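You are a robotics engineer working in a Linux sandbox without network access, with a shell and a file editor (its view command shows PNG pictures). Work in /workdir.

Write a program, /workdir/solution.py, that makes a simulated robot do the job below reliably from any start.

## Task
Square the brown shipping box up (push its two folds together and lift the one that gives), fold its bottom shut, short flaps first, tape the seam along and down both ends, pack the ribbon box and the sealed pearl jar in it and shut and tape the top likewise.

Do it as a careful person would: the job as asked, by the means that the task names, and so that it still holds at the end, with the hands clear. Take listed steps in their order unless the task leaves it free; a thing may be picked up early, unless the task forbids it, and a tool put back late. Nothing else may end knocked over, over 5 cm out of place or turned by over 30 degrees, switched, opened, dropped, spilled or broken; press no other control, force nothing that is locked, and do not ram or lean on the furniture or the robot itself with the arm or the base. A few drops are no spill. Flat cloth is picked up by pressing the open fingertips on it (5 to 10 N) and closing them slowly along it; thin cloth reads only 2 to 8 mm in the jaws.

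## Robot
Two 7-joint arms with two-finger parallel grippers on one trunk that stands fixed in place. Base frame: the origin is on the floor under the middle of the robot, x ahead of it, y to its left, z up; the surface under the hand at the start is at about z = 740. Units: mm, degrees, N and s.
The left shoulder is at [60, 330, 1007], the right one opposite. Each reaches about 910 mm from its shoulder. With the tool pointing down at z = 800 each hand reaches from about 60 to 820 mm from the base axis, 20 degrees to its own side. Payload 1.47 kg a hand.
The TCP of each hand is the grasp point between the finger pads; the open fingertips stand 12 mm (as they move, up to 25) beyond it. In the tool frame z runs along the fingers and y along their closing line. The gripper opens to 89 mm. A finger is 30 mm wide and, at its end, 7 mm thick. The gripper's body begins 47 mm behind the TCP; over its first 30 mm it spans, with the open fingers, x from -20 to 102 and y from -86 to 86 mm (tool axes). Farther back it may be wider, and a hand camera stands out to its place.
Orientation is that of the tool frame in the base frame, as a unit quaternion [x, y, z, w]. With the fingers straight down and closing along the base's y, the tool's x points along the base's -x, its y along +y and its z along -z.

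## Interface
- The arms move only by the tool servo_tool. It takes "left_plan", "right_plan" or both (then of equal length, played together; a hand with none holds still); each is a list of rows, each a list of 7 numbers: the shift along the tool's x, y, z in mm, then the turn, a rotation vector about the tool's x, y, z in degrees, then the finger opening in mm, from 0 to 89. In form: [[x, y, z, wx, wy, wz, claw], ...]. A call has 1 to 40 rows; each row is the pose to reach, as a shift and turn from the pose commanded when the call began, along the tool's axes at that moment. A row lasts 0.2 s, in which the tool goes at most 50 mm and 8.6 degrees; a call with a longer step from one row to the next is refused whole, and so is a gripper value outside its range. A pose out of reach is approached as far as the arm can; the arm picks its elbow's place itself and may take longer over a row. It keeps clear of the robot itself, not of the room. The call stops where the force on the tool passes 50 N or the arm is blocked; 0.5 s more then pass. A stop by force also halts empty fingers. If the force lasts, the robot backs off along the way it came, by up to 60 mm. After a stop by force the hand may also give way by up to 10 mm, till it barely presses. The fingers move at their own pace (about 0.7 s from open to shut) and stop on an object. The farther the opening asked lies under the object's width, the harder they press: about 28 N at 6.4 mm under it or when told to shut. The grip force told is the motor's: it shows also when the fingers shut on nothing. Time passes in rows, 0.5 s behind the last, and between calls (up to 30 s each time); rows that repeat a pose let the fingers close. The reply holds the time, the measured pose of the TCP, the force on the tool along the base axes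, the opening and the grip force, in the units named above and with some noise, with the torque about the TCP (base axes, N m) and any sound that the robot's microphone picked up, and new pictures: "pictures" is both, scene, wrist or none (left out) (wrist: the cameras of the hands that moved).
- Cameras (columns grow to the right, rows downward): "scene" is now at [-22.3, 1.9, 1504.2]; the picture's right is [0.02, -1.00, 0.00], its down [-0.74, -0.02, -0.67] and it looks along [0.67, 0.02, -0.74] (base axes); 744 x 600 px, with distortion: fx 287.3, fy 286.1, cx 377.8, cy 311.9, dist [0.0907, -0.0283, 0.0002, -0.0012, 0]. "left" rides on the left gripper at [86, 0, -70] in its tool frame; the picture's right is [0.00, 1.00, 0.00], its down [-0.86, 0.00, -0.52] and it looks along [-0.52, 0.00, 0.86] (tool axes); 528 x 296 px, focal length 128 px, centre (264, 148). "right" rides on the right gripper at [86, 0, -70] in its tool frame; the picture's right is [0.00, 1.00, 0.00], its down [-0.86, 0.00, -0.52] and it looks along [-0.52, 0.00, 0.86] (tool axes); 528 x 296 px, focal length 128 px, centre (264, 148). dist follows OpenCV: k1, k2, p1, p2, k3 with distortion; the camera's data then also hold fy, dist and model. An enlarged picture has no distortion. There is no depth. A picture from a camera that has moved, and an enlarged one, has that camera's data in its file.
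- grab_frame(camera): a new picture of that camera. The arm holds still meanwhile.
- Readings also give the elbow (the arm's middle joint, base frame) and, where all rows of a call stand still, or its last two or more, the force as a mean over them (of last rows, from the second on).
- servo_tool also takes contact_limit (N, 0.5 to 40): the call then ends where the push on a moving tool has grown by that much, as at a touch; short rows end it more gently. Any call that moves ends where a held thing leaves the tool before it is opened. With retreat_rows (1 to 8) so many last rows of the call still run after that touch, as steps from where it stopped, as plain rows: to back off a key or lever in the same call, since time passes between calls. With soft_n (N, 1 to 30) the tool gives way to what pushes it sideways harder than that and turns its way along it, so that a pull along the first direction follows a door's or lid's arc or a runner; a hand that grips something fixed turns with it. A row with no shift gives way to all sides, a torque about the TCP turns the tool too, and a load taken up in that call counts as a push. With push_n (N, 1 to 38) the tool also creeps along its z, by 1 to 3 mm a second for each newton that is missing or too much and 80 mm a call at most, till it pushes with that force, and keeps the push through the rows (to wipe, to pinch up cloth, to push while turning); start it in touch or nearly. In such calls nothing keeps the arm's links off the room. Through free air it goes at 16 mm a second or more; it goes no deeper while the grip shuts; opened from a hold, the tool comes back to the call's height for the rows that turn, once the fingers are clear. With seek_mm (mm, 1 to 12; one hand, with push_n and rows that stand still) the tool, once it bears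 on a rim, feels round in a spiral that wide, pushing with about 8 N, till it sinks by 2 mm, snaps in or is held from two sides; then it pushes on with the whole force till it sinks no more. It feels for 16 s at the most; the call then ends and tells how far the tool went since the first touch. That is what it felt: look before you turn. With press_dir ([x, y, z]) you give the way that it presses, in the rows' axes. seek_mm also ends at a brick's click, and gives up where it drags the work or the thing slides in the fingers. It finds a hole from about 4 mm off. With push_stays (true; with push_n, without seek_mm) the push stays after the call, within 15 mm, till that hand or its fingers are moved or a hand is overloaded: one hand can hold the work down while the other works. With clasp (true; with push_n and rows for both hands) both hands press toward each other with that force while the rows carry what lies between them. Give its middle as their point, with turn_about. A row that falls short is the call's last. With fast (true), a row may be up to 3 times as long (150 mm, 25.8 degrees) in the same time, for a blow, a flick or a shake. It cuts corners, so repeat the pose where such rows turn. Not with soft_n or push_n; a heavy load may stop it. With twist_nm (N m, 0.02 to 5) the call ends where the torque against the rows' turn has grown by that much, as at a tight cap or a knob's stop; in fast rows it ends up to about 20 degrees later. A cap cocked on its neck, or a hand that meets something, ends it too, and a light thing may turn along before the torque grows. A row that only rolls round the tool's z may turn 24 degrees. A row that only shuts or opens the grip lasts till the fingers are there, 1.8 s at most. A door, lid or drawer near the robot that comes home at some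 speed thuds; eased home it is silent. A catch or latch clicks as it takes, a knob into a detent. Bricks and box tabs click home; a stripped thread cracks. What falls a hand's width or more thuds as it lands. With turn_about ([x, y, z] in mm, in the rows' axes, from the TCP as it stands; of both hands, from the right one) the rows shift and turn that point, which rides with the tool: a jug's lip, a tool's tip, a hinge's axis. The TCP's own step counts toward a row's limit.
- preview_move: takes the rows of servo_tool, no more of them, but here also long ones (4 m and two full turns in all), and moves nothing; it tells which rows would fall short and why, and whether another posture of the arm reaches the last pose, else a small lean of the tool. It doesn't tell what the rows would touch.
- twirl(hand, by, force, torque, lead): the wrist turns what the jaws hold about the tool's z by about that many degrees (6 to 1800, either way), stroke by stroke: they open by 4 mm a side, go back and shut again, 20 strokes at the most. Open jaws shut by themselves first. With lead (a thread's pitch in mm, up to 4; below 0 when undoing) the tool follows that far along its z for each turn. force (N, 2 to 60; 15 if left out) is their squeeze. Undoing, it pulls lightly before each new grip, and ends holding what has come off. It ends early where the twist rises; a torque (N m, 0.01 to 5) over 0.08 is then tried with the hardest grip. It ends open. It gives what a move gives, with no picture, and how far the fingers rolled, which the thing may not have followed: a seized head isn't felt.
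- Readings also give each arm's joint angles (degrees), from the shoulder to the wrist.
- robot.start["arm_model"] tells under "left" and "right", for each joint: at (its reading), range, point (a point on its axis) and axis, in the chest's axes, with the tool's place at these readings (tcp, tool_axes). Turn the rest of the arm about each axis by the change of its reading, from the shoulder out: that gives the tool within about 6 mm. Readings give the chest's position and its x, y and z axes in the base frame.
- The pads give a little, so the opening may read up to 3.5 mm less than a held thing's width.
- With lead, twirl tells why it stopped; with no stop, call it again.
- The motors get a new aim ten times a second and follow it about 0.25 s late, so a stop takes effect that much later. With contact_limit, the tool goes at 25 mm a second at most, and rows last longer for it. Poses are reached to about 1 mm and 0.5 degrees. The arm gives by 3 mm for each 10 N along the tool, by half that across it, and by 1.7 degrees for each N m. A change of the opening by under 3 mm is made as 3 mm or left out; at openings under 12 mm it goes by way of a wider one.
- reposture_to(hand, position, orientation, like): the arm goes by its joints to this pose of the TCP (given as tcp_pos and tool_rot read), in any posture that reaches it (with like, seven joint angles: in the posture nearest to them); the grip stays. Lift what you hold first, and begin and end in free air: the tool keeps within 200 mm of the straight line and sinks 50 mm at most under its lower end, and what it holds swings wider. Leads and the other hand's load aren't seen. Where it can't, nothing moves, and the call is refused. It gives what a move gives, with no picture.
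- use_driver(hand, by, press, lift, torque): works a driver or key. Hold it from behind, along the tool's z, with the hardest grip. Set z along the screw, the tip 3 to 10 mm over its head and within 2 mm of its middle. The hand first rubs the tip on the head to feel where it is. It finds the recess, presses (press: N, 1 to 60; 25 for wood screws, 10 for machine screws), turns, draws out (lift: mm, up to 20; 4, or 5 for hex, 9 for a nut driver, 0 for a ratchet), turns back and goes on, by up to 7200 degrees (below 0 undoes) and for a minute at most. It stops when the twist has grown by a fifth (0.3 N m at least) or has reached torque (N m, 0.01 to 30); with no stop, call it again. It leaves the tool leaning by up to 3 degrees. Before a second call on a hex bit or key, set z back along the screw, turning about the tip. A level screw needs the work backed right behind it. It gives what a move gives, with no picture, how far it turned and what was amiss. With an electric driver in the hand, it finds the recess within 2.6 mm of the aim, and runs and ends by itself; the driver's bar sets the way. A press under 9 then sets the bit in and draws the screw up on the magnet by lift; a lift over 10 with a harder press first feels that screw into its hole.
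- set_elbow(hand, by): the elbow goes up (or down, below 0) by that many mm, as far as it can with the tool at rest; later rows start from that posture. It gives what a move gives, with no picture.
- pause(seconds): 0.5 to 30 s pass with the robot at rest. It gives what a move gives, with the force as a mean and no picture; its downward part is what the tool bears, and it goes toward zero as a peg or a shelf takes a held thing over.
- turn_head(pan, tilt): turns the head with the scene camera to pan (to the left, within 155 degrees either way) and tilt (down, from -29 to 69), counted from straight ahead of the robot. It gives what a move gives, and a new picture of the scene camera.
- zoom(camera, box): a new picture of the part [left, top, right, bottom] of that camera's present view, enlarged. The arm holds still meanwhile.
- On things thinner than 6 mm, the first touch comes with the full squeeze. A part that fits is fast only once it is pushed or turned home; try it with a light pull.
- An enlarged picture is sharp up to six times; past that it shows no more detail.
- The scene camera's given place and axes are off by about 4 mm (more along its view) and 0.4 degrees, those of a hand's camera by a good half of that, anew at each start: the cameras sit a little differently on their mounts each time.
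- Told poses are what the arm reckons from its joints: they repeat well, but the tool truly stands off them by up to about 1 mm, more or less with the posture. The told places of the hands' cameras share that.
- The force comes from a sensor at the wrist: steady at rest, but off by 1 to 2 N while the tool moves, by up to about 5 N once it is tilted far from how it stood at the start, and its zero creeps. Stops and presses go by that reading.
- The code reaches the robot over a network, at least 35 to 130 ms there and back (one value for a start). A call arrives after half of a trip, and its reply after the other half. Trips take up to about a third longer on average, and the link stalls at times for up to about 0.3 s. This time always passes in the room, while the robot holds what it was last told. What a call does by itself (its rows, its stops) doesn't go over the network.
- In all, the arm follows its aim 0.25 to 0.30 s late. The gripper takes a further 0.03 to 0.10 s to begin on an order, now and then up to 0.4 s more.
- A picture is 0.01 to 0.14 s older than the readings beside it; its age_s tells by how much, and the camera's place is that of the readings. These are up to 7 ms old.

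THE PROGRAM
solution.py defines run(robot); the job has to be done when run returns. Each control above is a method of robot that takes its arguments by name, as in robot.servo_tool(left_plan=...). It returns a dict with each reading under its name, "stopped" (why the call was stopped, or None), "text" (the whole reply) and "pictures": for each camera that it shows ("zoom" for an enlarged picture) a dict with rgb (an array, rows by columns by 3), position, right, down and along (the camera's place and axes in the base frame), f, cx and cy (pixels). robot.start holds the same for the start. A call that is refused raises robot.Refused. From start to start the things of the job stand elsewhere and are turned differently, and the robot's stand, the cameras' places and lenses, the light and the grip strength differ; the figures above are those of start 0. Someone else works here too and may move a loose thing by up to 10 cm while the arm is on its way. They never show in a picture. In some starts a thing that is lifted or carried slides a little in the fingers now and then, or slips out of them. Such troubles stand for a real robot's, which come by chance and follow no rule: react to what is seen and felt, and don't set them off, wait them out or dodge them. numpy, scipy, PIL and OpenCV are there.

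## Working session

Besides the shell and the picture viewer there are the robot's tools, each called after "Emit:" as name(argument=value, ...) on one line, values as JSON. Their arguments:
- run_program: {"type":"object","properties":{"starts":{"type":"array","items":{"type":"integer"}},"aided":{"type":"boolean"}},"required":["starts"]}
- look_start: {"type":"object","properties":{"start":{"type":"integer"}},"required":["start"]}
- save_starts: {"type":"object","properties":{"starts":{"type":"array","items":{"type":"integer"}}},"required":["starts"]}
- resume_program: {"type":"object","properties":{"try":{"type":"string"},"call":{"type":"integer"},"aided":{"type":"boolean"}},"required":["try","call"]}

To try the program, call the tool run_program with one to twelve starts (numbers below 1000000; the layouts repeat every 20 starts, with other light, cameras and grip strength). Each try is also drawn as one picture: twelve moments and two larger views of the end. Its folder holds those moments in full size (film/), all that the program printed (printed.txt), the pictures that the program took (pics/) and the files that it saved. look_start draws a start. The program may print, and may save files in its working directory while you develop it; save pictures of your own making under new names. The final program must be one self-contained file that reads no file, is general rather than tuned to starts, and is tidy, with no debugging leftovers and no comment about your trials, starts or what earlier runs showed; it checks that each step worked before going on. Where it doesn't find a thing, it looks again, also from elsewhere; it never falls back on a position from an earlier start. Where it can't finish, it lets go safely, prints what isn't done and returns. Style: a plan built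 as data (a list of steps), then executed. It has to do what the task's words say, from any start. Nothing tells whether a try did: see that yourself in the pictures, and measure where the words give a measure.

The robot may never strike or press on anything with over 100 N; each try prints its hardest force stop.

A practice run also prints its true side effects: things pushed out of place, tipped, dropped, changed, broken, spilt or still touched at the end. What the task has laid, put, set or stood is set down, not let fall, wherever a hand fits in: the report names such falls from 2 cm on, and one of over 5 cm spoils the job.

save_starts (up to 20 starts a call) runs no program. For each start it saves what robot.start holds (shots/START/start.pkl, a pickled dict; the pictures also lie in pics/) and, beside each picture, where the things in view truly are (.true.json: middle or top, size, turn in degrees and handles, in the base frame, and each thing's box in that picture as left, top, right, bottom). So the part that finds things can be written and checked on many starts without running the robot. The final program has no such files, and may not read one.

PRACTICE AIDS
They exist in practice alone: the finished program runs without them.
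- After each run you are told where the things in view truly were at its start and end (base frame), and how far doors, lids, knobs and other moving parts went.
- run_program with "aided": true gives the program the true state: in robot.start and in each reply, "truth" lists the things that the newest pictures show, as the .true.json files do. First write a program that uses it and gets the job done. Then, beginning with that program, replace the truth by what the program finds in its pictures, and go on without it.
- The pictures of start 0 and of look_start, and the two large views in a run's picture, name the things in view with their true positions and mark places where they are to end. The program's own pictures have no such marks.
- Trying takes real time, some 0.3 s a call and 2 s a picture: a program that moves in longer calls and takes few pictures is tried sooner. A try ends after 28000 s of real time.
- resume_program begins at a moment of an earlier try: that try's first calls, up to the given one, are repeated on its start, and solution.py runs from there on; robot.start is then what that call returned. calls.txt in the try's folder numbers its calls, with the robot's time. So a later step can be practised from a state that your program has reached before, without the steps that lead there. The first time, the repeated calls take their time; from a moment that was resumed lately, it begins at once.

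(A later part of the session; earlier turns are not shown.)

```bash
cd /workdir && cat src/bench.py src/job.py
```

```text
# ---------------------------------------------------------------- making room
# A footprint is a set of points on the table; its clearance is their least distance from anything in the way.

def patch(x, y):
    return block(*(np.linspace(a, b, int((b - a) / 12) + 2) for a, b in (x, y)), [0])


FLAT = patch((-131, 131), (-171, 171))
PUSH_LANE = patch((-33, 33), (-330, 262))
ROLL_LANE = patch((-168, 168), (-78, 78))
OPEN_BOX = patch((-108, 108), (-136, 136))
FINGER_ROOM = np.vstack([patch((-15, 15), (-50, -35)), patch((-15, 15), (35, 50))])
HAND_ROOM = np.vstack([patch((-30, 30), (-82, 82)), patch((-60, 105), (-25, 25))])
FOOTPRINTS = {"tape gun": np.vstack([drum(-104, 60, 54, [0]), block((12,), (-13, 50), [0]), block((-296,), (20, 42), [0]), block((-170,), (-3,), [0])]),
              "ribbon box": block((-50, 50), (-24, 24), [0]), "pearl jar": drum(0, 0, 27, [0])}


def cells(points):
    index = np.rint((points[..., :2] - AREA[0, 0, :2]) / CELL).astype(int)
    return np.clip(index, 0, np.array(AREA.shape[:2]) - 1)


def covered(*solids):
    mask = np.zeros(AREA.shape[:2], np.uint8)
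    for solid in solids:
        cv2.fillConvexPoly(mask, cv2.convexHull(cells(solid)[:, ::-1].astype(np.int32)), 1)
    return mask > 0


def morph(mask, operation, size):
    return cv2.morphologyEx(mask.astype(np.uint8), operation, np.ones((size, size), np.uint8)) > 0


def distances(taken):
    """How far each cell lies outside what is taken; inside it, that is below 0."""
    outside, inside = (cv2.distanceTransform(mask.astype(np.uint8), cv2.DIST_L2, 5).clip(0, 200) for mask in (~taken, taken))
    return (outside - inside) * CELL


def clearance(room, footprint, T):
    return room[tuple(cells(carry(T, footprint)).T)].min()


class Bench:
    """The table: its near edge, what is fixed on it, and where the loose things lie."""

    def __init__(self, view, things):
        self.things = things
        self.edge, bare, pale = chart(view)
        solids = [carry(T, solid) for name, T in things.items() for solids in THINGS[name]["parts"].values() for solid in solids]
        solids += [carry(T, FOOTPRINTS[name] + (z - THINGS[name]["rest"]) * UP) for name, T in things.items() if name in FOOTPRINTS for z in (0, 30, 60)]
        known = morph(view.level(view.outline(solids), AREA) > 0, cv2.MORPH_DILATE, 5)
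        other = ~bare & ~known & (AREA[..., 0] > self.edge + 15)
        other |= pale & morph(other, cv2.MORPH_CLOSE, 11)       # white paper among print; elsewhere it is a sheen on the table
        self.fixed = morph(morph(other, cv2.MORPH_CLOSE, 3), cv2.MORPH_OPEN, 3)
        ahead = self.fixed & (np.abs(AREA[..., 1] - 100) < 200) & (AREA[..., 0] > self.edge + 200)
        self.foot = AREA[ahead][:, 0].min(initial=AREA[-1, 0, 0])
        self.view, self.printed = view, morph(view.colours["brown"] > -0.5, cv2.MORPH_DILATE, 5)

    def unprinted(self, view):
        """A later view of the head camera, in which the boxes printed on the leaflet do not count as card."""
        behind = view.outline([block((self.foot - 5, 3000), (-1500, 1500), [TABLE])]) > 0
        view.colours["card"][behind] = (view.colours["brown"] * self.view.level(~self.printed, view.rays()))[behind]
        return view

    def loose(self, without):
        return covered(*(carry(self.things[name], FOOTPRINTS[name]) for name in self.things if name in FOOTPRINTS and name not in without))

    def site(self, stance, y):
        """Where the box stands to be taped: the gun has to pass between it and the leaflet, and the arm before it."""
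        x = np.clip(self.foot - (185 if stance == INVERTED else 220), self.edge + 115, 445)
        return spot(x, y, TABLE, -np.clip((425 - x) / 4, 0, 13))

    def grasp(self, name, W, box=None, without=()):
        """The ware's frame, turned for the roomiest grasp, and how much room the box and the loose things leave the hand."""
        fixed, low = distances(self.fixed), distances(self.loose((name, *without)))
        tall = distances(covered(*([] if box is None else [carry(box, OPEN_BOX)])))
        outward = np.degrees(np.arctan2(W[1, 3] + 330, W[0, 3] - 60))
        twists = np.arange(-105, 106, 15) if name == "pearl jar" else (yaw_of(W) - outward) % 180 - vec(0, 180)
        options = []
        for twist in twists[np.abs(twists) < 125]:
            frame = spot(*W[:3, 3], outward + twist)
            hand = frame @ pose(WARES[name]["grip"][:3, 3])
            room = min(clearance(low, FINGER_ROOM, hand) + 5, clearance(tall, HAND_ROOM, hand), 25)
            options.append((min(room, clearance(fixed, HAND_ROOM, hand)), -abs(twist), len(options), frame, room))
        return max(options)[-2:]

    def slide(self, room, goal):
        """A free way for the flat box to the goal, as a list of frames, or None."""
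        start = self.things["flat box"]
        least = min(10, clearance(room, FLAT, start))
        for dx, dy in sorted(block(range(-100, 61, 20), range(-80, 81, 20), [0])[:, :2].tolist(), key=np.linalg.norm):
            way = [shifted(blend(start, goal, k), vec(dx, dy, 0) * min(1, 3 * k, 3 - 3 * k)) for k in np.linspace(0, 1, 13)]
            if all(clearance(room, FLAT, F) >= least and F[0, 3] > min(start[0, 3], self.edge + 90) - 1 for F in way):
                return way
        return None

    def layout(self, without, moves):
        """The flat box's way, the line of the push and the standing box's y, with those wares set aside; or None.

        The more moves have been made already, the rather the flat box stays where it is.
        """
        room, start = distances(self.fixed | self.loose(without)), self.things["flat box"]
        sites = {}
        for y in range(0, 141, 20):
            hands = [self.grasp(name, self.things[name], self.site(UPRIGHT, y), (*without, *list(WARES)[:k]))[1]
                     for k, name in enumerate(WARES) if name not in without]
            free = min(*(clearance(room, ROLL_LANE, self.site(stance, y)) for stance in (INVERTED, UPRIGHT)), *hands, 25)
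            if free >= 10:
                sites[y] = 4 * free - abs(y - 60) / 4
        options = []
        frames = [spot(x, y, TABLE, yaw) for x in np.arange(max(340, self.edge + 100), 521, 15) for y in range(-30, 211, 15) for yaw in range(-15, 16, 5)]
        for F in frames + [start] * bool(abs(yaw_of(start)) < 18 and start[0, 3] > self.edge + 90):
            flat, needed = clearance(room, FLAT, F) + 5, 10 if F is start and moves > 1 else 12
            cost = (gap(F, start)[0] + abs(F[0, 3] - 430) + abs(F[1, 3] - 120)) / 10 + abs(yaw_of(F)) + (25 + 15 * moves) * (F is not start)
            for line in range(-40, 41, 20) if flat >= needed else ():
                free = min(flat, clearance(room, PUSH_LANE + line * X, F), 30)
                if free >= needed and carry(F, block([line], (-190, 190), [0]))[:, 0].min() > self.edge + 35:
                    options.append((cost + abs(line) / 3 - 4 * free, len(options), F, line))
        for _, _, F, line in sorted(options)[:60]:
            tube = F @ pose((0, -100, 0))
            ys = [y for y in sites if all(clearance(room, ROLL_LANE, blend(tube, self.site(INVERTED, y), k)) >= 10 for k in (0.3, 0.5, 0.7))]
            if ys and (way := [] if F is start else self.slide(room, F)) is not None:
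                return way, line, max(ys, key=sites.get)
        return None

    def lay_by(self, name, way, line, y):
        """The nearest place for a ware that is out of the way of all the work."""
        F = way[-1] if way else self.things["flat box"]
        needed = [carry(T, FLAT) for T in (*way, F, self.things["flat box"])] + [carry(F, PUSH_LANE + line * X), carry(self.site(UPRIGHT, y), 1.7 * OPEN_BOX)]
        room = distances(self.fixed | self.loose((name,)) | covered(*needed) | (AREA[..., 0] < self.edge))
        places = AREA[(AREA[..., 0] < 650) & (AREA[..., 1] < y - 100) & (AREA[..., 1] > -450)]
        worth = np.minimum(room[tuple(cells(places).T)], 85) - np.linalg.norm(places - self.things[name][:3, 3], axis=1) / 20
        return places[np.argmax(worth)]


# ---------------------------------------------------------------- the job

class Job:
    """What is known of the work, and its steps. A step that fails can be begun again."""

    def __init__(self, robot):
        self.rig = Rig(robot)
        self.eyes = Eyes(self.rig)
        self.bench = self.line = self.y = self.box = self.put_down = None
        self.lifted, self.gun_astray = set(), False
        self.stance, self.meant, self.sealed, self.flaps = LYING, LYING, False, np.zeros(4)

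    @property
    def top(self):
        return self.stance + RIM

    # ---- looking

    def seek(self, name, view=None):
        """Find a loose thing: in the head camera, else in the hands' cameras, else with the head turned."""
        where = (AREA[..., 0] > self.bench.edge) & ~self.bench.fixed if self.bench else AREA[..., 0] > 200
        for side in (None, *SIDES):
            if (T := find(self.eyes.wrist(side) if side else view or self.eyes.wide(), name, where)) is not None:
                return T
        for pan in (30, -30):
            self.eyes.turn(pan)
            T = find(self.eyes.zoom(AREA.reshape(-1, 3)), name, where)
            self.eyes.turn()
            if T is not None:
                return T
        raise Failed(f"the {name} is not to be seen")

    def close_look(self, side, name, T):
        """Find a thing again from the hand that hovers over it."""
        near = (np.linalg.norm(AREA - T[:3, 3], axis=2) < 260) & (AREA[..., 0] > self.bench.edge) & ~self.bench.fixed
        found = find(self.eyes.wrist(side), name, near)
        return self.seek(name) if found is None else found

    def reach(self, side, name, grip, opening):
        """Bring the open fingers round a loose thing, watching on the way down that it stays put. Gives its frame."""
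        rig, T, mark = self.rig, self.seek(name), THINGS[name]["mark"]
        for _ in range(4):
            hand = grip(T)
            for height in (160, 65):
                rig.go({side: shifted(hand, height * UP)}, claw={side: opening})
                now = self.close_look(side, name, T)
                if np.linalg.norm(carry(now, mark) - carry(T, mark)) > 14:
                    break
            else:
                if rig.feel({side: hand}, 4.0, 5.0):
                    raise Failed(f"the fingers met something at the {name}")
                return T
            T = now
            rig.go([{side: shifted(H, 160 * UP)} for H in unwound(hand, grip(T))])
        raise Failed(f"the {name} does not stay put")

    def box_view(self, B, half, height):
        return self.bench.unprinted(self.eyes.zoom(carry(B, block((-half, half), (-half, half), (0, height)))))

    def watch(self, solids, B):
        """Have the hands' next approach make sure that nobody has moved the box."""
        def model(shift):
            return parts_at({"card": solids}, B @ spot(*shift[:2], 0, shift[2]))

        def confirm():
            view = self.box_view(B, 220, 150)
            shift, _ = view.fit(model, (0, 0, 0), (30, 30, 8))
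            (before, area), (after, _) = view.match(model((0, 0, 0))), view.match(model(shift))
            if after - before > 0.05 * area:
                raise Failed("the box has been moved")

        self.rig.confirm = confirm

    def look_at_box(self):
        """Find the standing box; after a roll it may be in either stance."""
        self.rig.park()
        for half in (190, 330):
            view = self.box_view(self.box, half, 200)
            fits = [(fit, stance) for stance in {self.stance, self.meant} if (fit := find_box(view, self.box, stance, self.sealed, self.flaps))]
            if fits:
                (_, self.box, skew, flaps), self.stance = max(fits, key=lambda found: found[0][0])
                self.meant, self.flaps[2:] = self.stance, flaps[2:]
                if abs(skew) > 25:
                    raise Failed("the box is not square")
                return self.watch(box_solids(self.stance, self.sealed, skew, self.flaps), self.box)
        raise Failed("the box is not to be seen as it should stand")

    def lies_in_box(self, name):
        """Look into the open box with the right hand's camera."""
        self.rig.go({"right": self.box @ pose((-80, 0, 290), aim(-UP, X))})
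        inside = covered(carry(self.box, block((-LONG / 2, LONG / 2), (-SHORT / 2, SHORT / 2), [0])))
        view = self.eyes.wrist("right")
        view.colours["navy"] = -np.maximum(view.colours["brown"], 2 * view.colours["green"] - 1)     # the lid glares from above
        W = find(view, name, inside)
        return W is not None and inside[tuple(cells(W[:3, 3]))]

    # ---- steps

    def get_ready(self):
        rig = self.rig
        rig.go({side: shifted(rig.aimed[side], UP * max(0, 1090 - rig.aimed[side][2, 3])) for side in SIDES})
        for side in SIDES:
            rig.reposture(side)
        self.eyes.turn()
        self.eyes.wide()
        self.eyes.calibrate()

    def make_room(self):
        """Slide the flat box to where the hands have room at its folds; wares that leave none are set aside."""
        for moves in range(7):
            self.rig.park()
            view = self.eyes.wide()
            self.bench = Bench(view, {name: self.seek(name, view) for name in THINGS})
            for aside in ((), *zip(WARES), tuple(WARES)):
                if layout := self.bench.layout(aside, moves):
                    break
            else:
                raise Failed("there is no room for the box")
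            way, self.line, self.y = layout
            if aside:
                self.set_aside(aside[0], self.bench.lay_by(aside[0], *layout))
            elif way:
                self.watch(THINGS["flat box"]["parts"]["card"], way[0])
                drag(self.rig, [F for F in way if gap(F, way[0])[1] < 62])
            else:
                return
        raise Failed("the flat box does not come to its place")

    def square_up(self):
        if self.box is not None:
            with suppress(Failed):
                return self.look_at_box()
        self.make_room()
        F = self.bench.things["flat box"]
        if (F := find(self.box_view(F, 230, 0), "flat box", np.linalg.norm(AREA - F[:3, 3], axis=2) < 15)) is None:
            raise Failed("the flat box has been moved")
        self.watch(THINGS["flat box"]["parts"]["card"], F)
        self.box = F @ pose((0, -100, 0))
        square(self.rig, F, self.line)
        self.look_at_box()

    def move_box(self, goal, stance, way, hold_at):
        self.meant = stance
        roll(self.rig, self.box, self.stance, goal, stance, way, vec(*hold_at))
        self.box = goal
        self.look_at_box()
        if self.stance != stance:
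            raise Failed("the box has not turned")

    def turn_box(self, stance, way, hold_at):
        """Roll the box a quarter turn into that stance."""
        self.look_at_box()
        if self.stance != stance:
            site, self.flaps = self.bench.site(INVERTED, self.y), np.zeros(4)
            if way > 0 and cramped(self.box):
                self.move_box(site, self.stance, 0, (0, 0, 15))
            self.move_box(site, stance, way, hold_at)

    def bring_to_site(self):
        """Look at the box, and carry it to where it can be taped if it stands elsewhere."""
        self.look_at_box()
        site = self.bench.site(self.stance, self.y)
        x, y, _ = self.box[:3, 3] - site[:3, 3]
        if abs(x) > 14 or abs(y) > 30 or gap(self.box, site)[1] > 7:
            self.move_box(site, self.stance, 0, (0, 0, 25))

    def shut_short(self):
        self.look_at_box()
        fold_short(self.rig, self.box, self.top)
        self.flaps[:2] = 90

    def shut_long(self):
        self.look_at_box()
        if self.flaps[2:].min() < -22:
            raise_long(self.rig, self.box, self.top, self.flaps[2:].min() - 5)
            self.flaps[2:] = 5
            self.look_at_box()
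        fold_long(self.rig, self.box, self.top, -25)
        self.flaps[2:] = 48

    def open_wide(self):
        if self.flaps[2:].min() > -22:
            self.bring_to_site()
        else:
            self.look_at_box()
        flare_long(self.rig, self.box, self.top)
        self.flaps[2:] = -57
        self.look_at_box()
        if self.flaps[2:].max() > -38:
            raise Failed("the long flaps do not stay open")

    def pick_up(self, name, box=None):
        """Take hold of a ware with the right hand. Gives the hand's pose."""
        rig, ware = self.rig, WARES[name]
        self.bench.things[name] = self.reach("right", name, lambda W: self.bench.grasp(name, W, box)[0] @ ware["grip"], ware["width"] + 22)
        hand = rig.aimed["right"]
        rig.grip("right", ware["width"] - 4)
        if not rig.holds("right", ware["width"]):
            raise Failed(f"the {name} is not between the fingers")
        self.lifted.add(name)
        self.put_down = lambda: self.deliver(name, hand, 230) if rig.holds("right", ware["width"]) else None
        return hand

    def deliver(self, name, goal, height):
        """Take the held ware up, across at that height over the hand's goal, and set it down there."""
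        rig = self.rig
        rig.go([rig.offset(right=UP * (goal[2, 3] + height - rig.aimed["right"][2, 3])), {"right": shifted(goal, height * UP)}], 25, 6)
        set_down(rig, name, goal)

    def set_aside(self, name, place):
        hand = self.pick_up(name)
        self.deliver(name, shifted(hand, place - self.bench.things[name][:3, 3]), 80)

    def pack(self, name):
        self.look_at_box()
        if not (name in self.lifted and self.lies_in_box(name)):
            self.rig.park()
            hand, goal = self.pick_up(name, self.box), self.box @ WARES[name]["place"] @ WARES[name]["grip"]
            self.rig.go([{"right": shifted(T, 215 * UP)} for T in unwound(hand, goal)], 25, 6)
            self.rig.confirm()
            set_down(self.rig, name, goal)
            if not self.lies_in_box(name):
                raise Failed(f"the {name} is not in the box")
        del self.bench.things[name]

    def tidy_gun(self):
        """If the gun has slipped out or could not be taken, slide it away from the box and back to its place."""
        mark = THINGS["tape gun"]["mark"]
        for _ in range(3 * self.gun_astray):
            self.rig.park()
            hub, home = carry(self.seek("tape gun"), mark), carry(self.bench.things["tape gun"], mark)
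            if np.linalg.norm(hub - home) < 35:
                self.gun_astray = False
                return
            if hub[1] < self.box[1, 3]:
                raise Failed("the gun lies beyond the box")
            slide_gun(self.rig, [hub, vec(hub[0], (hub[1] + home[1]) / 2, hub[2]), home])
        if self.gun_astray:
            raise Failed("the gun does not come back to its place")

    def seam_taped(self):
        self.look_at_box()
        return tape_contrast(self.box_view(self.box, 150, self.top), self.box, self.top) > 0.035

    def tape(self):
        if not (self.flaps.min() > 75 and self.seam_taped()):
            self.use_gun()
            if not self.seam_taped():
                raise Failed("the tape does not cover the seam")
        self.sealed = True

    def use_gun(self):
        rig, things, had_fallen = self.rig, self.bench.things, self.gun_astray
        self.tidy_gun()
        self.bring_to_site()
        self.gun_astray = True
        G = self.reach("left", "tape gun", lambda G: G @ GUN_GRIP, 54)
        gun = Gun(rig, self.eyes)
        if not had_fallen:
            things["tape gun"] = G

        def put_down():
            if rig.aimed["right"][2, 3] < TABLE + self.top + 40:
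                release_seam(rig, self.box)
            if gun.held():
                gun.put_back(things["tape gun"], self.top)
                self.gun_astray = False

        self.put_down = put_down
        gun.bring(G, self.box, self.top)
        tape_seam(rig, gun, self.box, self.top)
        self.flaps[2:] = 90
        put_down()

    def let_go(self):
        """Get the hands free and clear, whatever they were doing."""
        for release in (self.put_down, self.rig.park):
            self.rig.aimed = {side: self.rig.at(side) for side in SIDES}
            with suppress(Failed):
                release and release()
        self.put_down = None


PLAN = [
    ("get ready", Job.get_ready),
    ("square the box up", Job.square_up),
    ("stand it bottom up", Job.turn_box, INVERTED, 1, (-15, 0, 15)),
    ("fold the bottom's short flaps", Job.shut_short),
    ("fold the bottom's long flaps", Job.shut_long),
    ("tape the bottom", Job.tape),
    ("have the gun in its place", Job.tidy_gun),
    ("lay the box on its end", Job.turn_box, LYING, -1, (12, 0, 25)),
    ("stand it upright", Job.turn_box, UPRIGHT, -1, (42, 0, 35)),
    ("open its top wide", Job.open_wide),
    ("pack the ribbon box", Job.pack, "ribbon box"),
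    ("pack the pearl jar", Job.pack, "pearl jar"),
    ("fold the top's short flaps", Job.shut_short),
    ("fold the top's long flaps", Job.shut_long),
    ("tape the top", Job.tape),
    ("have the gun in its place", Job.tidy_gun),
]
ATTEMPTS = 6


def run(robot):
    job = Job(robot)
    for number, (title, step, *arguments) in enumerate(PLAN):
        for _ in range(ATTEMPTS):
            try:
                step(job, *arguments)
                job.put_down = None
                break
            except Failed as trouble:
                print(f"{title}: {trouble}")
                job.let_go()
        else:
            print("Not done:", "; ".join(title for title, *_ in PLAN[number:]))
            return
    print("The box is packed and taped.")
```

```bash
cd /workdir && for s in 114 115 116 118 127 136; do echo == $s; cat runs/057_start$s/printed.txt; done; ls runs/057_start114 runs/057_start114/film; cat src/build.sh; cat src/hooks.py
```

```text
== 114
tape the top: stopped in row 5 (left hand): the held thing left the tool; the commanded pose is now the measured one
have the gun in its place: the tape gun is not to be seen
have the gun in its place: the tape gun is not to be seen
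have the gun in its place: the tape gun is not to be seen
have the gun in its place: the tape gun is not to be seen
have the gun in its place: the tape gun is not to be seen
have the gun in its place: the tape gun is not to be seen
Not done: have the gun in its place
== 115
tape the bottom: stopped in row 5 (left hand): the held thing left the tool; the commanded pose is now the measured one
have the gun in its place: stopped in row 5 (left hand): the force on the tool passed its limit at 60 N (the readings are from after the stop); the commanded pose is now the measured one
have the gun in its place: stopped in row 4 (left hand): the force on the tool passed its limit at 50 N (the readings are from after the stop); the commanded pose is now the measured one
have the gun in its place: stopped in row 5 (left hand): the force on the tool passed its limit at 74 N (the readings are from after the stop); the commanded pose is now the measured one
have the gun in its place: stopped in row 4 (left hand): the force on the tool passed its limit at 60 N (the readings are from after the stop); the commanded pose is now the measured one
have the gun in its place: stopped in row 4 (left hand): the force on the tool passed its limit at 50 N (the readings are from after the stop); the commanded pose is now the measured one
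have the gun in its place: stopped in row 4 (left hand): the force on the tool passed its limit at 50 N (the readings are from after the stop); the commanded pose is now the measured one
Not done: have the gun in its place; lay the box on its end; stand it upright; open its top wide; pack the ribbon box; pack the pearl jar; fold the top's short flaps; fold the top's long flaps; tape the top; have the gun in its place
== 116
pack the ribbon box: the ribbon box is not in the box
fold the top's short flaps: stopped in row 23 (right hand): the force on the tool passed its limit at 50 N (the readings are from after the stop); the commanded pose is now the measured one
The box is packed and taped.
== 118
tape the bottom: stopped in row 5 (left hand): the held thing left the tool; the commanded pose is now the measured one
pack the pearl jar: the pearl jar is not to be seen
pack the pearl jar: the pearl jar is not to be seen
pack the pearl jar: the pearl jar is not to be seen
tape the top: stopped in row 11 (left hand): the held thing left the tool; the commanded pose is now the measured one
The box is packed and taped.
== 127
tape the top: stopped in row 6 (left hand): the held thing left the tool; the commanded pose is now the measured one
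The box is packed and taped.
== 136
fold the top's short flaps: stopped in row 23 (left hand): the force on the tool passed its limit at 57 N (the readings are from after the stop); the commanded pose is now the measured one
The box is packed and taped.
runs/057_start114:
calls.txt
film
film.png
pics
printed.txt
solution.py

runs/057_start114/film:
00_0s.png
01_72s.png
02_153s.png
03_250s.png
04_494s.png
05_764s.png
06_862s.png
07_875s.png
08_887s.png
09_893s.png
10_900s.png
11_904s.png
#!/bin/bash
# build.sh            -> final program
# build.sh dev 'STEPS=3' [state.pkl] -> with dev hooks
cd /workdir/src; cat geo.py rig.py eyes.py acts.py bench.py job.py > /workdir/solution.py
if [ "$1" = dev ]; then cat hooks.py >> /workdir/solution.py; echo "$2" >> /workdir/solution.py
  if [ -n "$3" ]; then python3 -c "import sys,zlib,base64; print('RESUME =',repr(base64.b64encode(zlib.compress(open(sys.argv[1],'rb').read())).decode()))" /workdir/$3 >> /workdir/solution.py; fi
fi
python3 -m py_compile /workdir/solution.py && echo ok


# ================================================================ DEV HOOKS
import pickle, traceback
STEPS, TRIES, VERBOSE, FIRST, PATCH = 99, 1, False, None, {}
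DEV = {"n": 0, "truth": {}, "rig": None, "log": []}


def note(*a, loud=True):
    line = " ".join(str(x) for x in a).replace("np.float64", "")
    open("log.txt", "a").write(f"{DEV['n']:4d} {line}\n")
    if loud and VERBOSE:
        print(line)


def r1(v):
    return np.round(np.asarray(v, float), 1).tolist()


_call = Rig.call
def call(self, name, **kw):
    r = _call(self, name, **kw); DEV["n"] += 1; DEV["rig"] = self
    if r.get("pictures") and r.get("truth"):
        DEV["truth"] = {t["name"].replace("brown shipping box", "box"): t for t in r["truth"]}
    where = [f.name + ":" + str(f.lineno) for f in traceback.extract_stack()[:-1] if "solution" in f.filename and f.name not in ("play", "work", "go", "run", "feel", "call", "wrapped")][-2:]
    heard = "".join(l for l in r["text"].splitlines() if l.startswith("heard"))
    if name == "servo_tool":
        note("   ", where[-1] if where else "", *(f"{s[0]}{np.round(self.at(s)[:3, 3]).astype(int).tolist()} F{r1(self.force(s))} w{self.width(s):.1f}" for s in SIDES if s + "_plan" in kw or np.abs(self.force(s)).max() > 5),
             "J4=%d" % r["left_joint angles"][3] if r["left_joint angles"][3] > 172 else "", "E=%d" % r["left_elbow"][1] if r["left_elbow"][1] > 400 else "", r["stopped"] or "", heard, "|", *(np.round(r[s + "_joint angles"]).astype(int).tolist() + ["e"] + np.round(r[s + "_elbow"]).astype(int).tolist() for s in SIDES if s + "_plan" in kw), loud=False)
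    else:
        note("   ", name, kw.get("camera", ""), where, heard, ("E=%d" % r["left_elbow"][1], round(self.elbow_swing()), np.round(r["left_joint angles"]).astype(int).tolist(), r["stopped"]) if name == "set_elbow" else "", loud=False)
    return r
Rig.call = call


def true_box():
    T = DEV["truth"]
    def mid(side):
        for k, f in ((f"box {side} wall", "centre"), (f"box {side} bottom flap", "pivot"), (f"box {side} top flap", "pivot")):
            if k in T:
                return vec(*T[k][f])
        return vec(*T["box"]["centre"]) if side == "front" and "box" in T else None
    L, R, F, K = (mid(s) for s in ("left", "right", "front", "back"))
    c = (L + R) / 2 if L is not None and R is not None else (F + K) / 2 if F is not None and K is not None else None
    flaps = " ".join("".join(w[0] for w in k.split()[1:]) + f"={t['now']:.0f}" for k, t in sorted(T.items()) if k.startswith("box") and "now" in t and abs(t["now"]) > 3 and k not in ("box back wall", "box right wall"))
    return None if c is None else r1(c), T.get("box inside", {}).get("yaw"), flaps


def truth_of(name):
    T = DEV["truth"]
    if name == "flat box" and "box inside" in T:
        t = T["box inside"]; u = vec(*cs(t["yaw"]), 0); O = vec(*t["top"][:2], 740) + 55 * np.cross(UP, u)
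        return spot(*(O + 70 * u), t["yaw"] + 90)
    t = T.get({"tape gun": "red tape gun", "pearl jar": "sealed pearl jar"}.get(name, name))
    return t and (spot(*t["centre"][:2], 769, t["yaw"]) @ pose((142, -50.5, 0)) if name == "tape gun" else spot(*t["centre"][:2], 740, t["yaw"]))


_find = find
def find(view, name, where):
    T, G = _find(view, name, where), truth_of(name)
    note("  find", name, None if T is None else (r1(T[:2, 3]), round(yaw_of(T))), "" if T is None or G is None else ("err", r1((T - G)[:2, 3]), round((yaw_of(T) - yaw_of(G) + 90) % 180 - 90, 1)), loud=False)
    return T


_find_box = find_box
def find_box(view, guess, stance, sealed, flaps):
    r = _find_box(view, guess, stance, sealed, flaps)
    note("  box", stance, r and (round(r[0]), r1(r[1][:2, 3]), round(yaw_of(r[1]), 1), round(r[2], 1), np.round(r[3]).tolist()), "true", *true_box(), loud=False)
    return r


_check = Gun.check_grip
def check_grip(self):
    try:
        _check(self)
    finally:
        note("  slip", r1(self.slip), "seen", r1(self.seen), "grip", self.rig.reply["left_grasp_force"], self.width)
Gun.check_grip = check_grip


_layout = Bench.layout
def layout(self, without, inertia):
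    r = _layout(self, without, inertia)
    note("  layout", self.edge, self.foot, without, r and ((r1(r[0][-1][:2, 3]), round(yaw_of(r[0][-1]))) if r[0] else "stay", r[1:]))
    return r
Bench.layout = layout


def pack_bench(b):
    d = dict(b.__dict__); v = d["view"]
    d["view"] = dict(camera=v.camera, f=v.f, centre=v.centre, shape=v.shape)
    return d


def unpack_bench(d):
    b = Bench.__new__(Bench); b.__dict__.update(d)
    if d:
        b.view = View.__new__(View); b.view.__dict__.update(d["view"])
    return b


_tc = tape_contrast
def tape_contrast(view, B, top):
    r = _tc(view, B, top); note("  tape contrast", round(float(r), 2)); return r


def state(job):
    return {k: v for k, v in job.__dict__.items() if k not in ("rig", "eyes", "bench", "put_down")}, job.bench and pack_bench(job.bench), {k: v for k, v in job.eyes.__dict__.items() if k != "rig"}


RESUME = None
_run = run
def run(robot):
    global ATTEMPTS
    ATTEMPTS = TRIES
    first, saved = 0, None
    if RESUME:
        first, DEV["n"], saved = pickle.loads(__import__("zlib").decompress(__import__("base64").b64decode(RESUME)))
        first = FIRST or first; saved[0].update(PATCH)
    def wrap(k, title, step):
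        def wrapped(job, *a):
            if saved and k == first and job.bench is None:
                job.__dict__.update(saved[0]); job.bench = unpack_bench(saved[1] or {}); job.eyes.__dict__.update(saved[2])
                job.rig.claw = {s: float(np.clip(job.rig.width(s), 0, 89)) * (job.rig.reply[s + "_grasp_force"] < 10) for s in SIDES}
            s = state(job); s[2]["head"] = s[2]["head"] and {**s[2]["head"], "rgb": np.zeros(s[2]["head"]["rgb"].shape, np.uint8)}
            pickle.dump((k, DEV["n"], s), open(f"state_{k:02d}_{DEV['n']:03d}.pkl", "wb"))
            note(f"== {k} {title} t={job.rig.reply['t']:.0f}")
            try:
                step(job, *a)
            except Failed as e:
                note("!! FAILED", e, [(f.name, f.lineno) for f in traceback.extract_tb(e.__traceback__)][1:]); raise
        return wrapped
    PLAN[:] = [(title, wrap(k, title, step), *a) for k, (title, step, *a) in enumerate(PLAN)][first:STEPS]
    try:
        _run(robot)
    except Exception as e:
        print("CRASH", repr(e)[:200], [(f.name, f.lineno) for f in traceback.extract_tb(e.__traceback__)][1:])
```

View /workdir/runs/057_start114/pics/528_zoom.png

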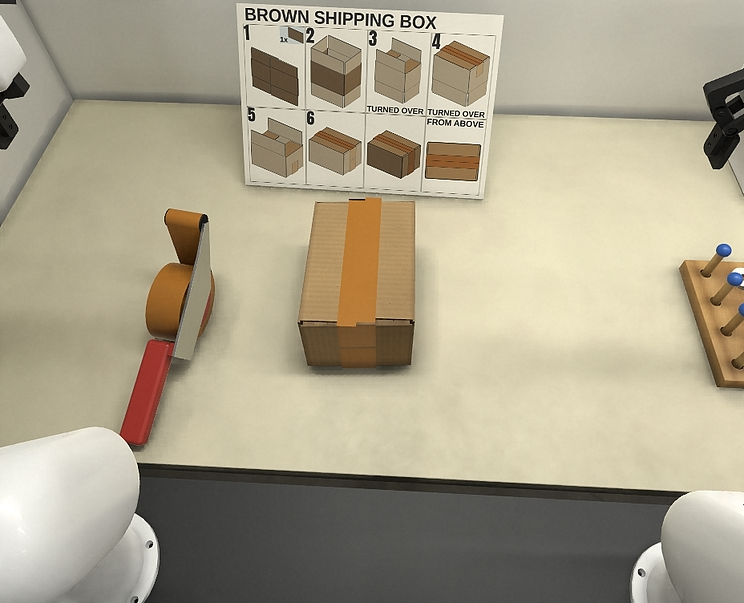

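```bash
cd /workdir && head -5 runs/057_start114/calls.txt; sed -n 440,470p runs/057_start114/calls.txt | cut -c1-220; echo; sed -n 205,245p runs/057_start115/calls.txt | cut -c1-220
```

```text
1 1.4 s servo_tool
2 5.1 s reposture_to
3 8.9 s reposture_to
4 10.1 s turn_head
5 10.2 s zoom
440 815.7 s servo_tool
441 817.0 s servo_tool
442 818.2 s servo_tool
443 819.5 s servo_tool
444 820.8 s servo_tool
445 822.0 s servo_tool
446 824.7 s servo_tool
447 826.8 s servo_tool
448 828.9 s servo_tool
449 830.8 s servo_tool
450 832.1 s servo_tool
451 833.4 s servo_tool
452 835.5 s servo_tool
453 837.5 s servo_tool
454 838.8 s servo_tool
455 840.1 s servo_tool
456 840.2 s grab_frame
457 842.1 s servo_tool
458 843.9 s servo_tool
459 845.5 s servo_tool
460 847.2 s servo_tool
461 848.9 s servo_tool
462 850.3 s servo_tool
463 852.9 s servo_tool
464 853.1 s zoom
465 854.0 s zoom
466 854.2 s zoom
467 854.7 s grab_frame
468 855.0 s grab_frame
469 856.7 s turn_head
470 856.9 s zoom

205 364.9 s servo_tool
206 366.1 s servo_tool
207 367.4 s servo_tool
208 368.5 s servo_tool
209 369.7 s servo_tool
210 370.9 s servo_tool
211 372.1 s servo_tool
212 374.9 s servo_tool
213 377.1 s servo_tool
214 379.1 s servo_tool
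215 381.1 s servo_tool
216 383.1 s servo_tool
217 384.4 s servo_tool
218 385.6 s servo_tool
219 387.6 s servo_tool
220 389.6 s servo_tool
221 390.9 s servo_tool
222 392.1 s servo_tool
223 392.2 s grab_frame
224 394.0 s servo_tool
225 396.0 s servo_tool
226 397.6 s servo_tool
227 399.1 s servo_tool
228 400.8 s servo_tool
229 401.8 s servo_tool
230 404.2 s servo_tool
231 404.2 s zoom
232 404.9 s zoom
233 405.1 s zoom
234 407.3 s servo_tool
235 409.1 s servo_tool
236 410.7 s servo_tool
237 412.1 s servo_tool
238 412.9 s servo_tool
239 416.2 s servo_tool
240 416.3 s zoom
241 418.7 s servo_tool
242 420.5 s servo_tool
243 422.1 s servo_tool
244 423.3 s servo_tool
245 424.1 s servo_tool
```

```bash
cd /workdir && grep -l "held thing left" runs/*/printed.txt | tr '\n' ' '; echo; for f in $(grep -l "held thing left" runs/04[4-9]*/log.txt runs/05*/log.txt); do echo == $f; grep -B3 -m3 "held thing left.*|" $f | cut -c1-150; done
```

```text
runs/005_start0/printed.txt runs/020_start0/printed.txt runs/022_start0/printed.txt runs/030_start0/printed.txt runs/037_start0/printed.txt runs/044_start0/printed.txt runs/049_start25/printed.txt runs/049_start31/printed.txt runs/051_start24/printed.txt runs/051_start29/printed.txt runs/051_start41/printed.txt runs/053_start41/printed.txt runs/054_start28/printed.txt runs/054_start56/printed.txt runs/056_start102/printed.txt runs/057_start114/printed.txt runs/057_start115/printed.txt runs/057_start118/printed.txt runs/057_start127/printed.txt 
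== runs/044_start0/log.txt
== runs/049_start25/log.txt
== runs/049_start31/log.txt
== runs/051_start24/log.txt
== runs/051_start29/log.txt
== runs/051_start41/log.txt
== runs/053_start41/log.txt
 417     bring:753 l[422, 378, 928] F[0.6, -0.6, -3.7] w22.0     | [-25, 26, 15, 96, 4, 110, 12, 'e', 223, 390, 1249]
 418     grab_frame left ['check_grip:725', 'wrist:484']  
 418   slip [-0.8, 0.4, 0.7, -0.2] seen [-0.3, 2.6, -3.2] grip 19.9 22.0
 419     bring:755 l[378, 351, 970] F[0.6, -0.7, 0.6] w0.0   stopped in row 5 (left hand): the held thing left the tool; the commanded pose is now the
--
 460     reach:1069 l[495, 394, 771] F[-0.2, -0.5, 1.1] w54.0     | [-13, 12, 5, 143, -10, 17, 25, 'e', 172, 352, 1282]
 461     grip:195 l[495, 393, 771] F[-0.3, 0.0, 0.8] w22.0     | [-13, 12, 4, 143, -11, 17, 25, 'e', 172, 352, 1282]
 462     grab_frame left ['__init__:704', 'wrist:484']  
 463     bring:753 l[430, 365, 923] F[0.4, 0.0, 0.6] w0.0   stopped in row 20 (left hand): the held thing left the tool; the commanded pose is now the
== runs/054_start28/log.txt
 288   find pearl jar ([594.6, -139.1], 4) ('err', [3.6, 0.9], (-11.3))
 289     reach:1069 r[592, -139, 813] F[-0.1, 0.2, 0.0] w74.9     | [10, 29, 11, 105, -7, 47, 35, 'e', 243, -288, 1238]
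 290     grip:195 r[592, -139, 813] F[-0.1, 0.3, 0.1] w52.5     | [10, 29, 11, 105, -7, 47, 35, 'e', 243, -288, 1238]
 291     pack:1238 r[591, -140, 986] F[0.1, -0.2, -0.3] w49.3   stopped in row 8 (right hand): the held thing left the tool; the commanded pose is now
== runs/054_start56/log.txt
 123     reach:1069 l[519, 456, 771] F[0.2, 0.1, 0.5] w53.9     | [-5, 18, -10, 134, 18, 21, -41, 'e', 197, 352, 1270]
 124     grip:195 l[520, 456, 772] F[-0.1, 1.7, 3.0] w22.0     | [-5, 18, -10, 134, 18, 21, -40, 'e', 197, 351, 1271]
 125     grab_frame left ['__init__:704', 'wrist:484']  
 126     bring:753 l[490, 461, 834] F[-0.7, 0.1, -0.2] w0.0   stopped in row 7 (left hand): the held thing left the tool; the commanded pose is now th
```

```bash
cd /workdir && cat dev/rv.py; cat dev/mont.py; cat dev/lg.sh; cat src/exp.sh; cat src/x3.py; ls runs/057_start114/pics | tail -30 | tr '\n' ' '
```

```text
"""Load a run's pictures as Views."""
import sys, glob, json, pickle, cv2, numpy as np
sys.path.insert(0,'/workdir/dev')
from obs import src, save, draw, crop
ns=src('geo.py','rig.py','eyes.py','acts.py','bench.py','job.py'); globals().update({k:v for k,v in ns.items() if not k.startswith('__')})
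def state(run,k=-1):
    return pickle.load(open(sorted(glob.glob(f'/workdir/runs/{run}/state_*.pkl'))[k],'rb'))[2]
def pics(run,cam='zoom'): return sorted(glob.glob(f'/workdir/runs/{run}/pics/*_{cam}.png'))
def load(f,st):
    p=json.load(open(f[:-4]+'.json')); p['rgb']=cv2.imread(f)[...,::-1].copy()
    cam='scene' if 'zoom' in f or 'scene' in f else f.split('_')[-1][:-4]
    return p['rgb'],View(p,st[2]['mount'] if cam=='scene' else np.eye(4),st[2]['tables'].get(cam))
def at_call(run,n):
    """Path of the picture taken at call n (or the last before)."""
    L=[l for l in open(f'/workdir/runs/{run}/log.txt') if ' zoom scene' in l or ' grab_frame' in l or ' zoom left' in l or ' zoom right' in l]
    P=[p for p in sorted(glob.glob(f'/workdir/runs/{run}/pics/*.png')) if not p.endswith('_scene.png') and not p.split('/')[-1].startswith('000_')]
    assert len(L)==len(P),(len(L),len(P))
    return [p for l,p in zip(L,P) if int(l.split()[0])<=n][-1]
import sys
from PIL import Image, ImageDraw
# usage: mont.py out cols [scale] files...
out,cols=sys.argv[1],int(sys.argv[2]); fs=sys.argv[3:]; sc=1.0
try: sc=float(fs[0]); fs=fs[1:]
except ValueError: pass
ims=[Image.open(f).convert('RGB') for f in fs]
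ims=[i.resize((int(i.width*sc),int(i.height*sc)),Image.LANCZOS) for i in ims]
w=max(i.width for i in ims)
rows=[ims[k:k+cols] for k in range(0,len(ims),cols)]
W=Image.new('RGB',(w*cols,sum(max(i.height for i in r) for r in rows)))
y=0;n=0
for r in rows:
    for j,i in enumerate(r):
        ImageDraw.Draw(i).text((3,3),fs[n].split('/')[-1],fill=(255,255,0)); n+=1
        W.paste(i,(j*w,y))
    y+=max(i.height for i in r)
W.save(out)
#!/bin/bash
# lg.sh RUN_startN [from to [j]]: summary of log, or all lines with call numbers in range (j: with joints)
f=/workdir/runs/$1/log.txt
if [ -z "$2" ]; then grep -v "^ *[0-9]* \{5\}\|  find " $f | cut -c1-200; else awk -v a=$2 -v b=$3 '$1>=a && $1<=b' $f | sed "s/stopped in row \([0-9]*\) ([a-z]* hand): the force on the tool changed.*got/TOUCH/; s/, /,/g; s/  */ /g; s/,'e',/ e /g" | if [ -z "$4" ]; then sed 's/|.*//'; else sed 's/F\[[^]]*\] w[0-9.]*//g'; fi | cut -c1-190; fi
#!/bin/bash
# exp.sh file.py : final code + experiment's own run()
cd /workdir/src; cat geo.py rig.py eyes.py acts.py bench.py job.py "$1" > /workdir/solution.py; python3 -m py_compile /workdir/solution.py && echo ok


def main(robot):
    rig = Rig(robot)
    rig.go({s: shifted(rig.aimed[s], UP * max(0, 1090 - rig.aimed[s][2, 3])) for s in SIDES})
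    for s in SIDES:
        rig.reposture(s)
    r = rig.call("turn_head", pan=3, tilt=52); c = r["pictures"]["scene"]; record(r, "scene")
    record(rig.call("zoom", camera="scene", box=[140, 120, 560, 459]), "wide")
    F = trueflat(r)
    record(zoom(rig, F[:3, 3], 460, c), "flat")
    names = [n for n in ("red tape gun", "ribbon box", "sealed pearl jar") if thing(r, n)]
    for n in names:
        record(zoom(rig, thing(r, n)["centre"], 380 if "gun" in n else 300, c), n.split()[-1])
    for k, (x, y, z) in enumerate(((440, 110, 830), (300, 70, 990))):
        P = {s: placed(leaning(-sign * Y, 35, X), (0, 0, TIP[2]), vec(x, 50 + sign * y, z)) for s, sign in SIDES.items()}
        rig.go(P, claw={"left": 0, "right": 0}, hold=3)
        record(zoom(rig, (x, 50, z), 280, c), "tips", left=rig.at("left"), right=rig.at("right"))
    rig.park()
    if "red tape gun" in names:
        rig.go({"left": shifted(truegun(r) @ GUN_GRIP, 130 * UP)}, claw={"left": 54}); record(rig.call("grab_frame", camera="left"), "hovergun")
    for n, w in (("ribbon box", "ribbon box"), ("sealed pearl jar", "pearl jar")):
        if n in names:
            rig.go({"right": shifted(ware(r, n) @ WARES[w]["grip"], 130 * UP)}, claw={"right": 80}); record(rig.call("grab_frame", camera="right"), "hover" + n.split()[-1])
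    print(len(names))
558_scene.json 558_scene.png 559_zoom.json 559_zoom.png 560_scene.json 560_scene.png 561_scene.json 561_scene.png 562_zoom.json 562_zoom.png 563_scene.json 563_scene.png 564_zoom.json 564_zoom.png 565_left.json 565_left.png 566_right.json 566_right.png 567_scene.json 567_scene.png 568_zoom.json 568_zoom.png 569_scene.json 569_scene.png 570_scene.json 570_scene.png 571_zoom.json 571_zoom.png 572_scene.json 572_scene.png 
```

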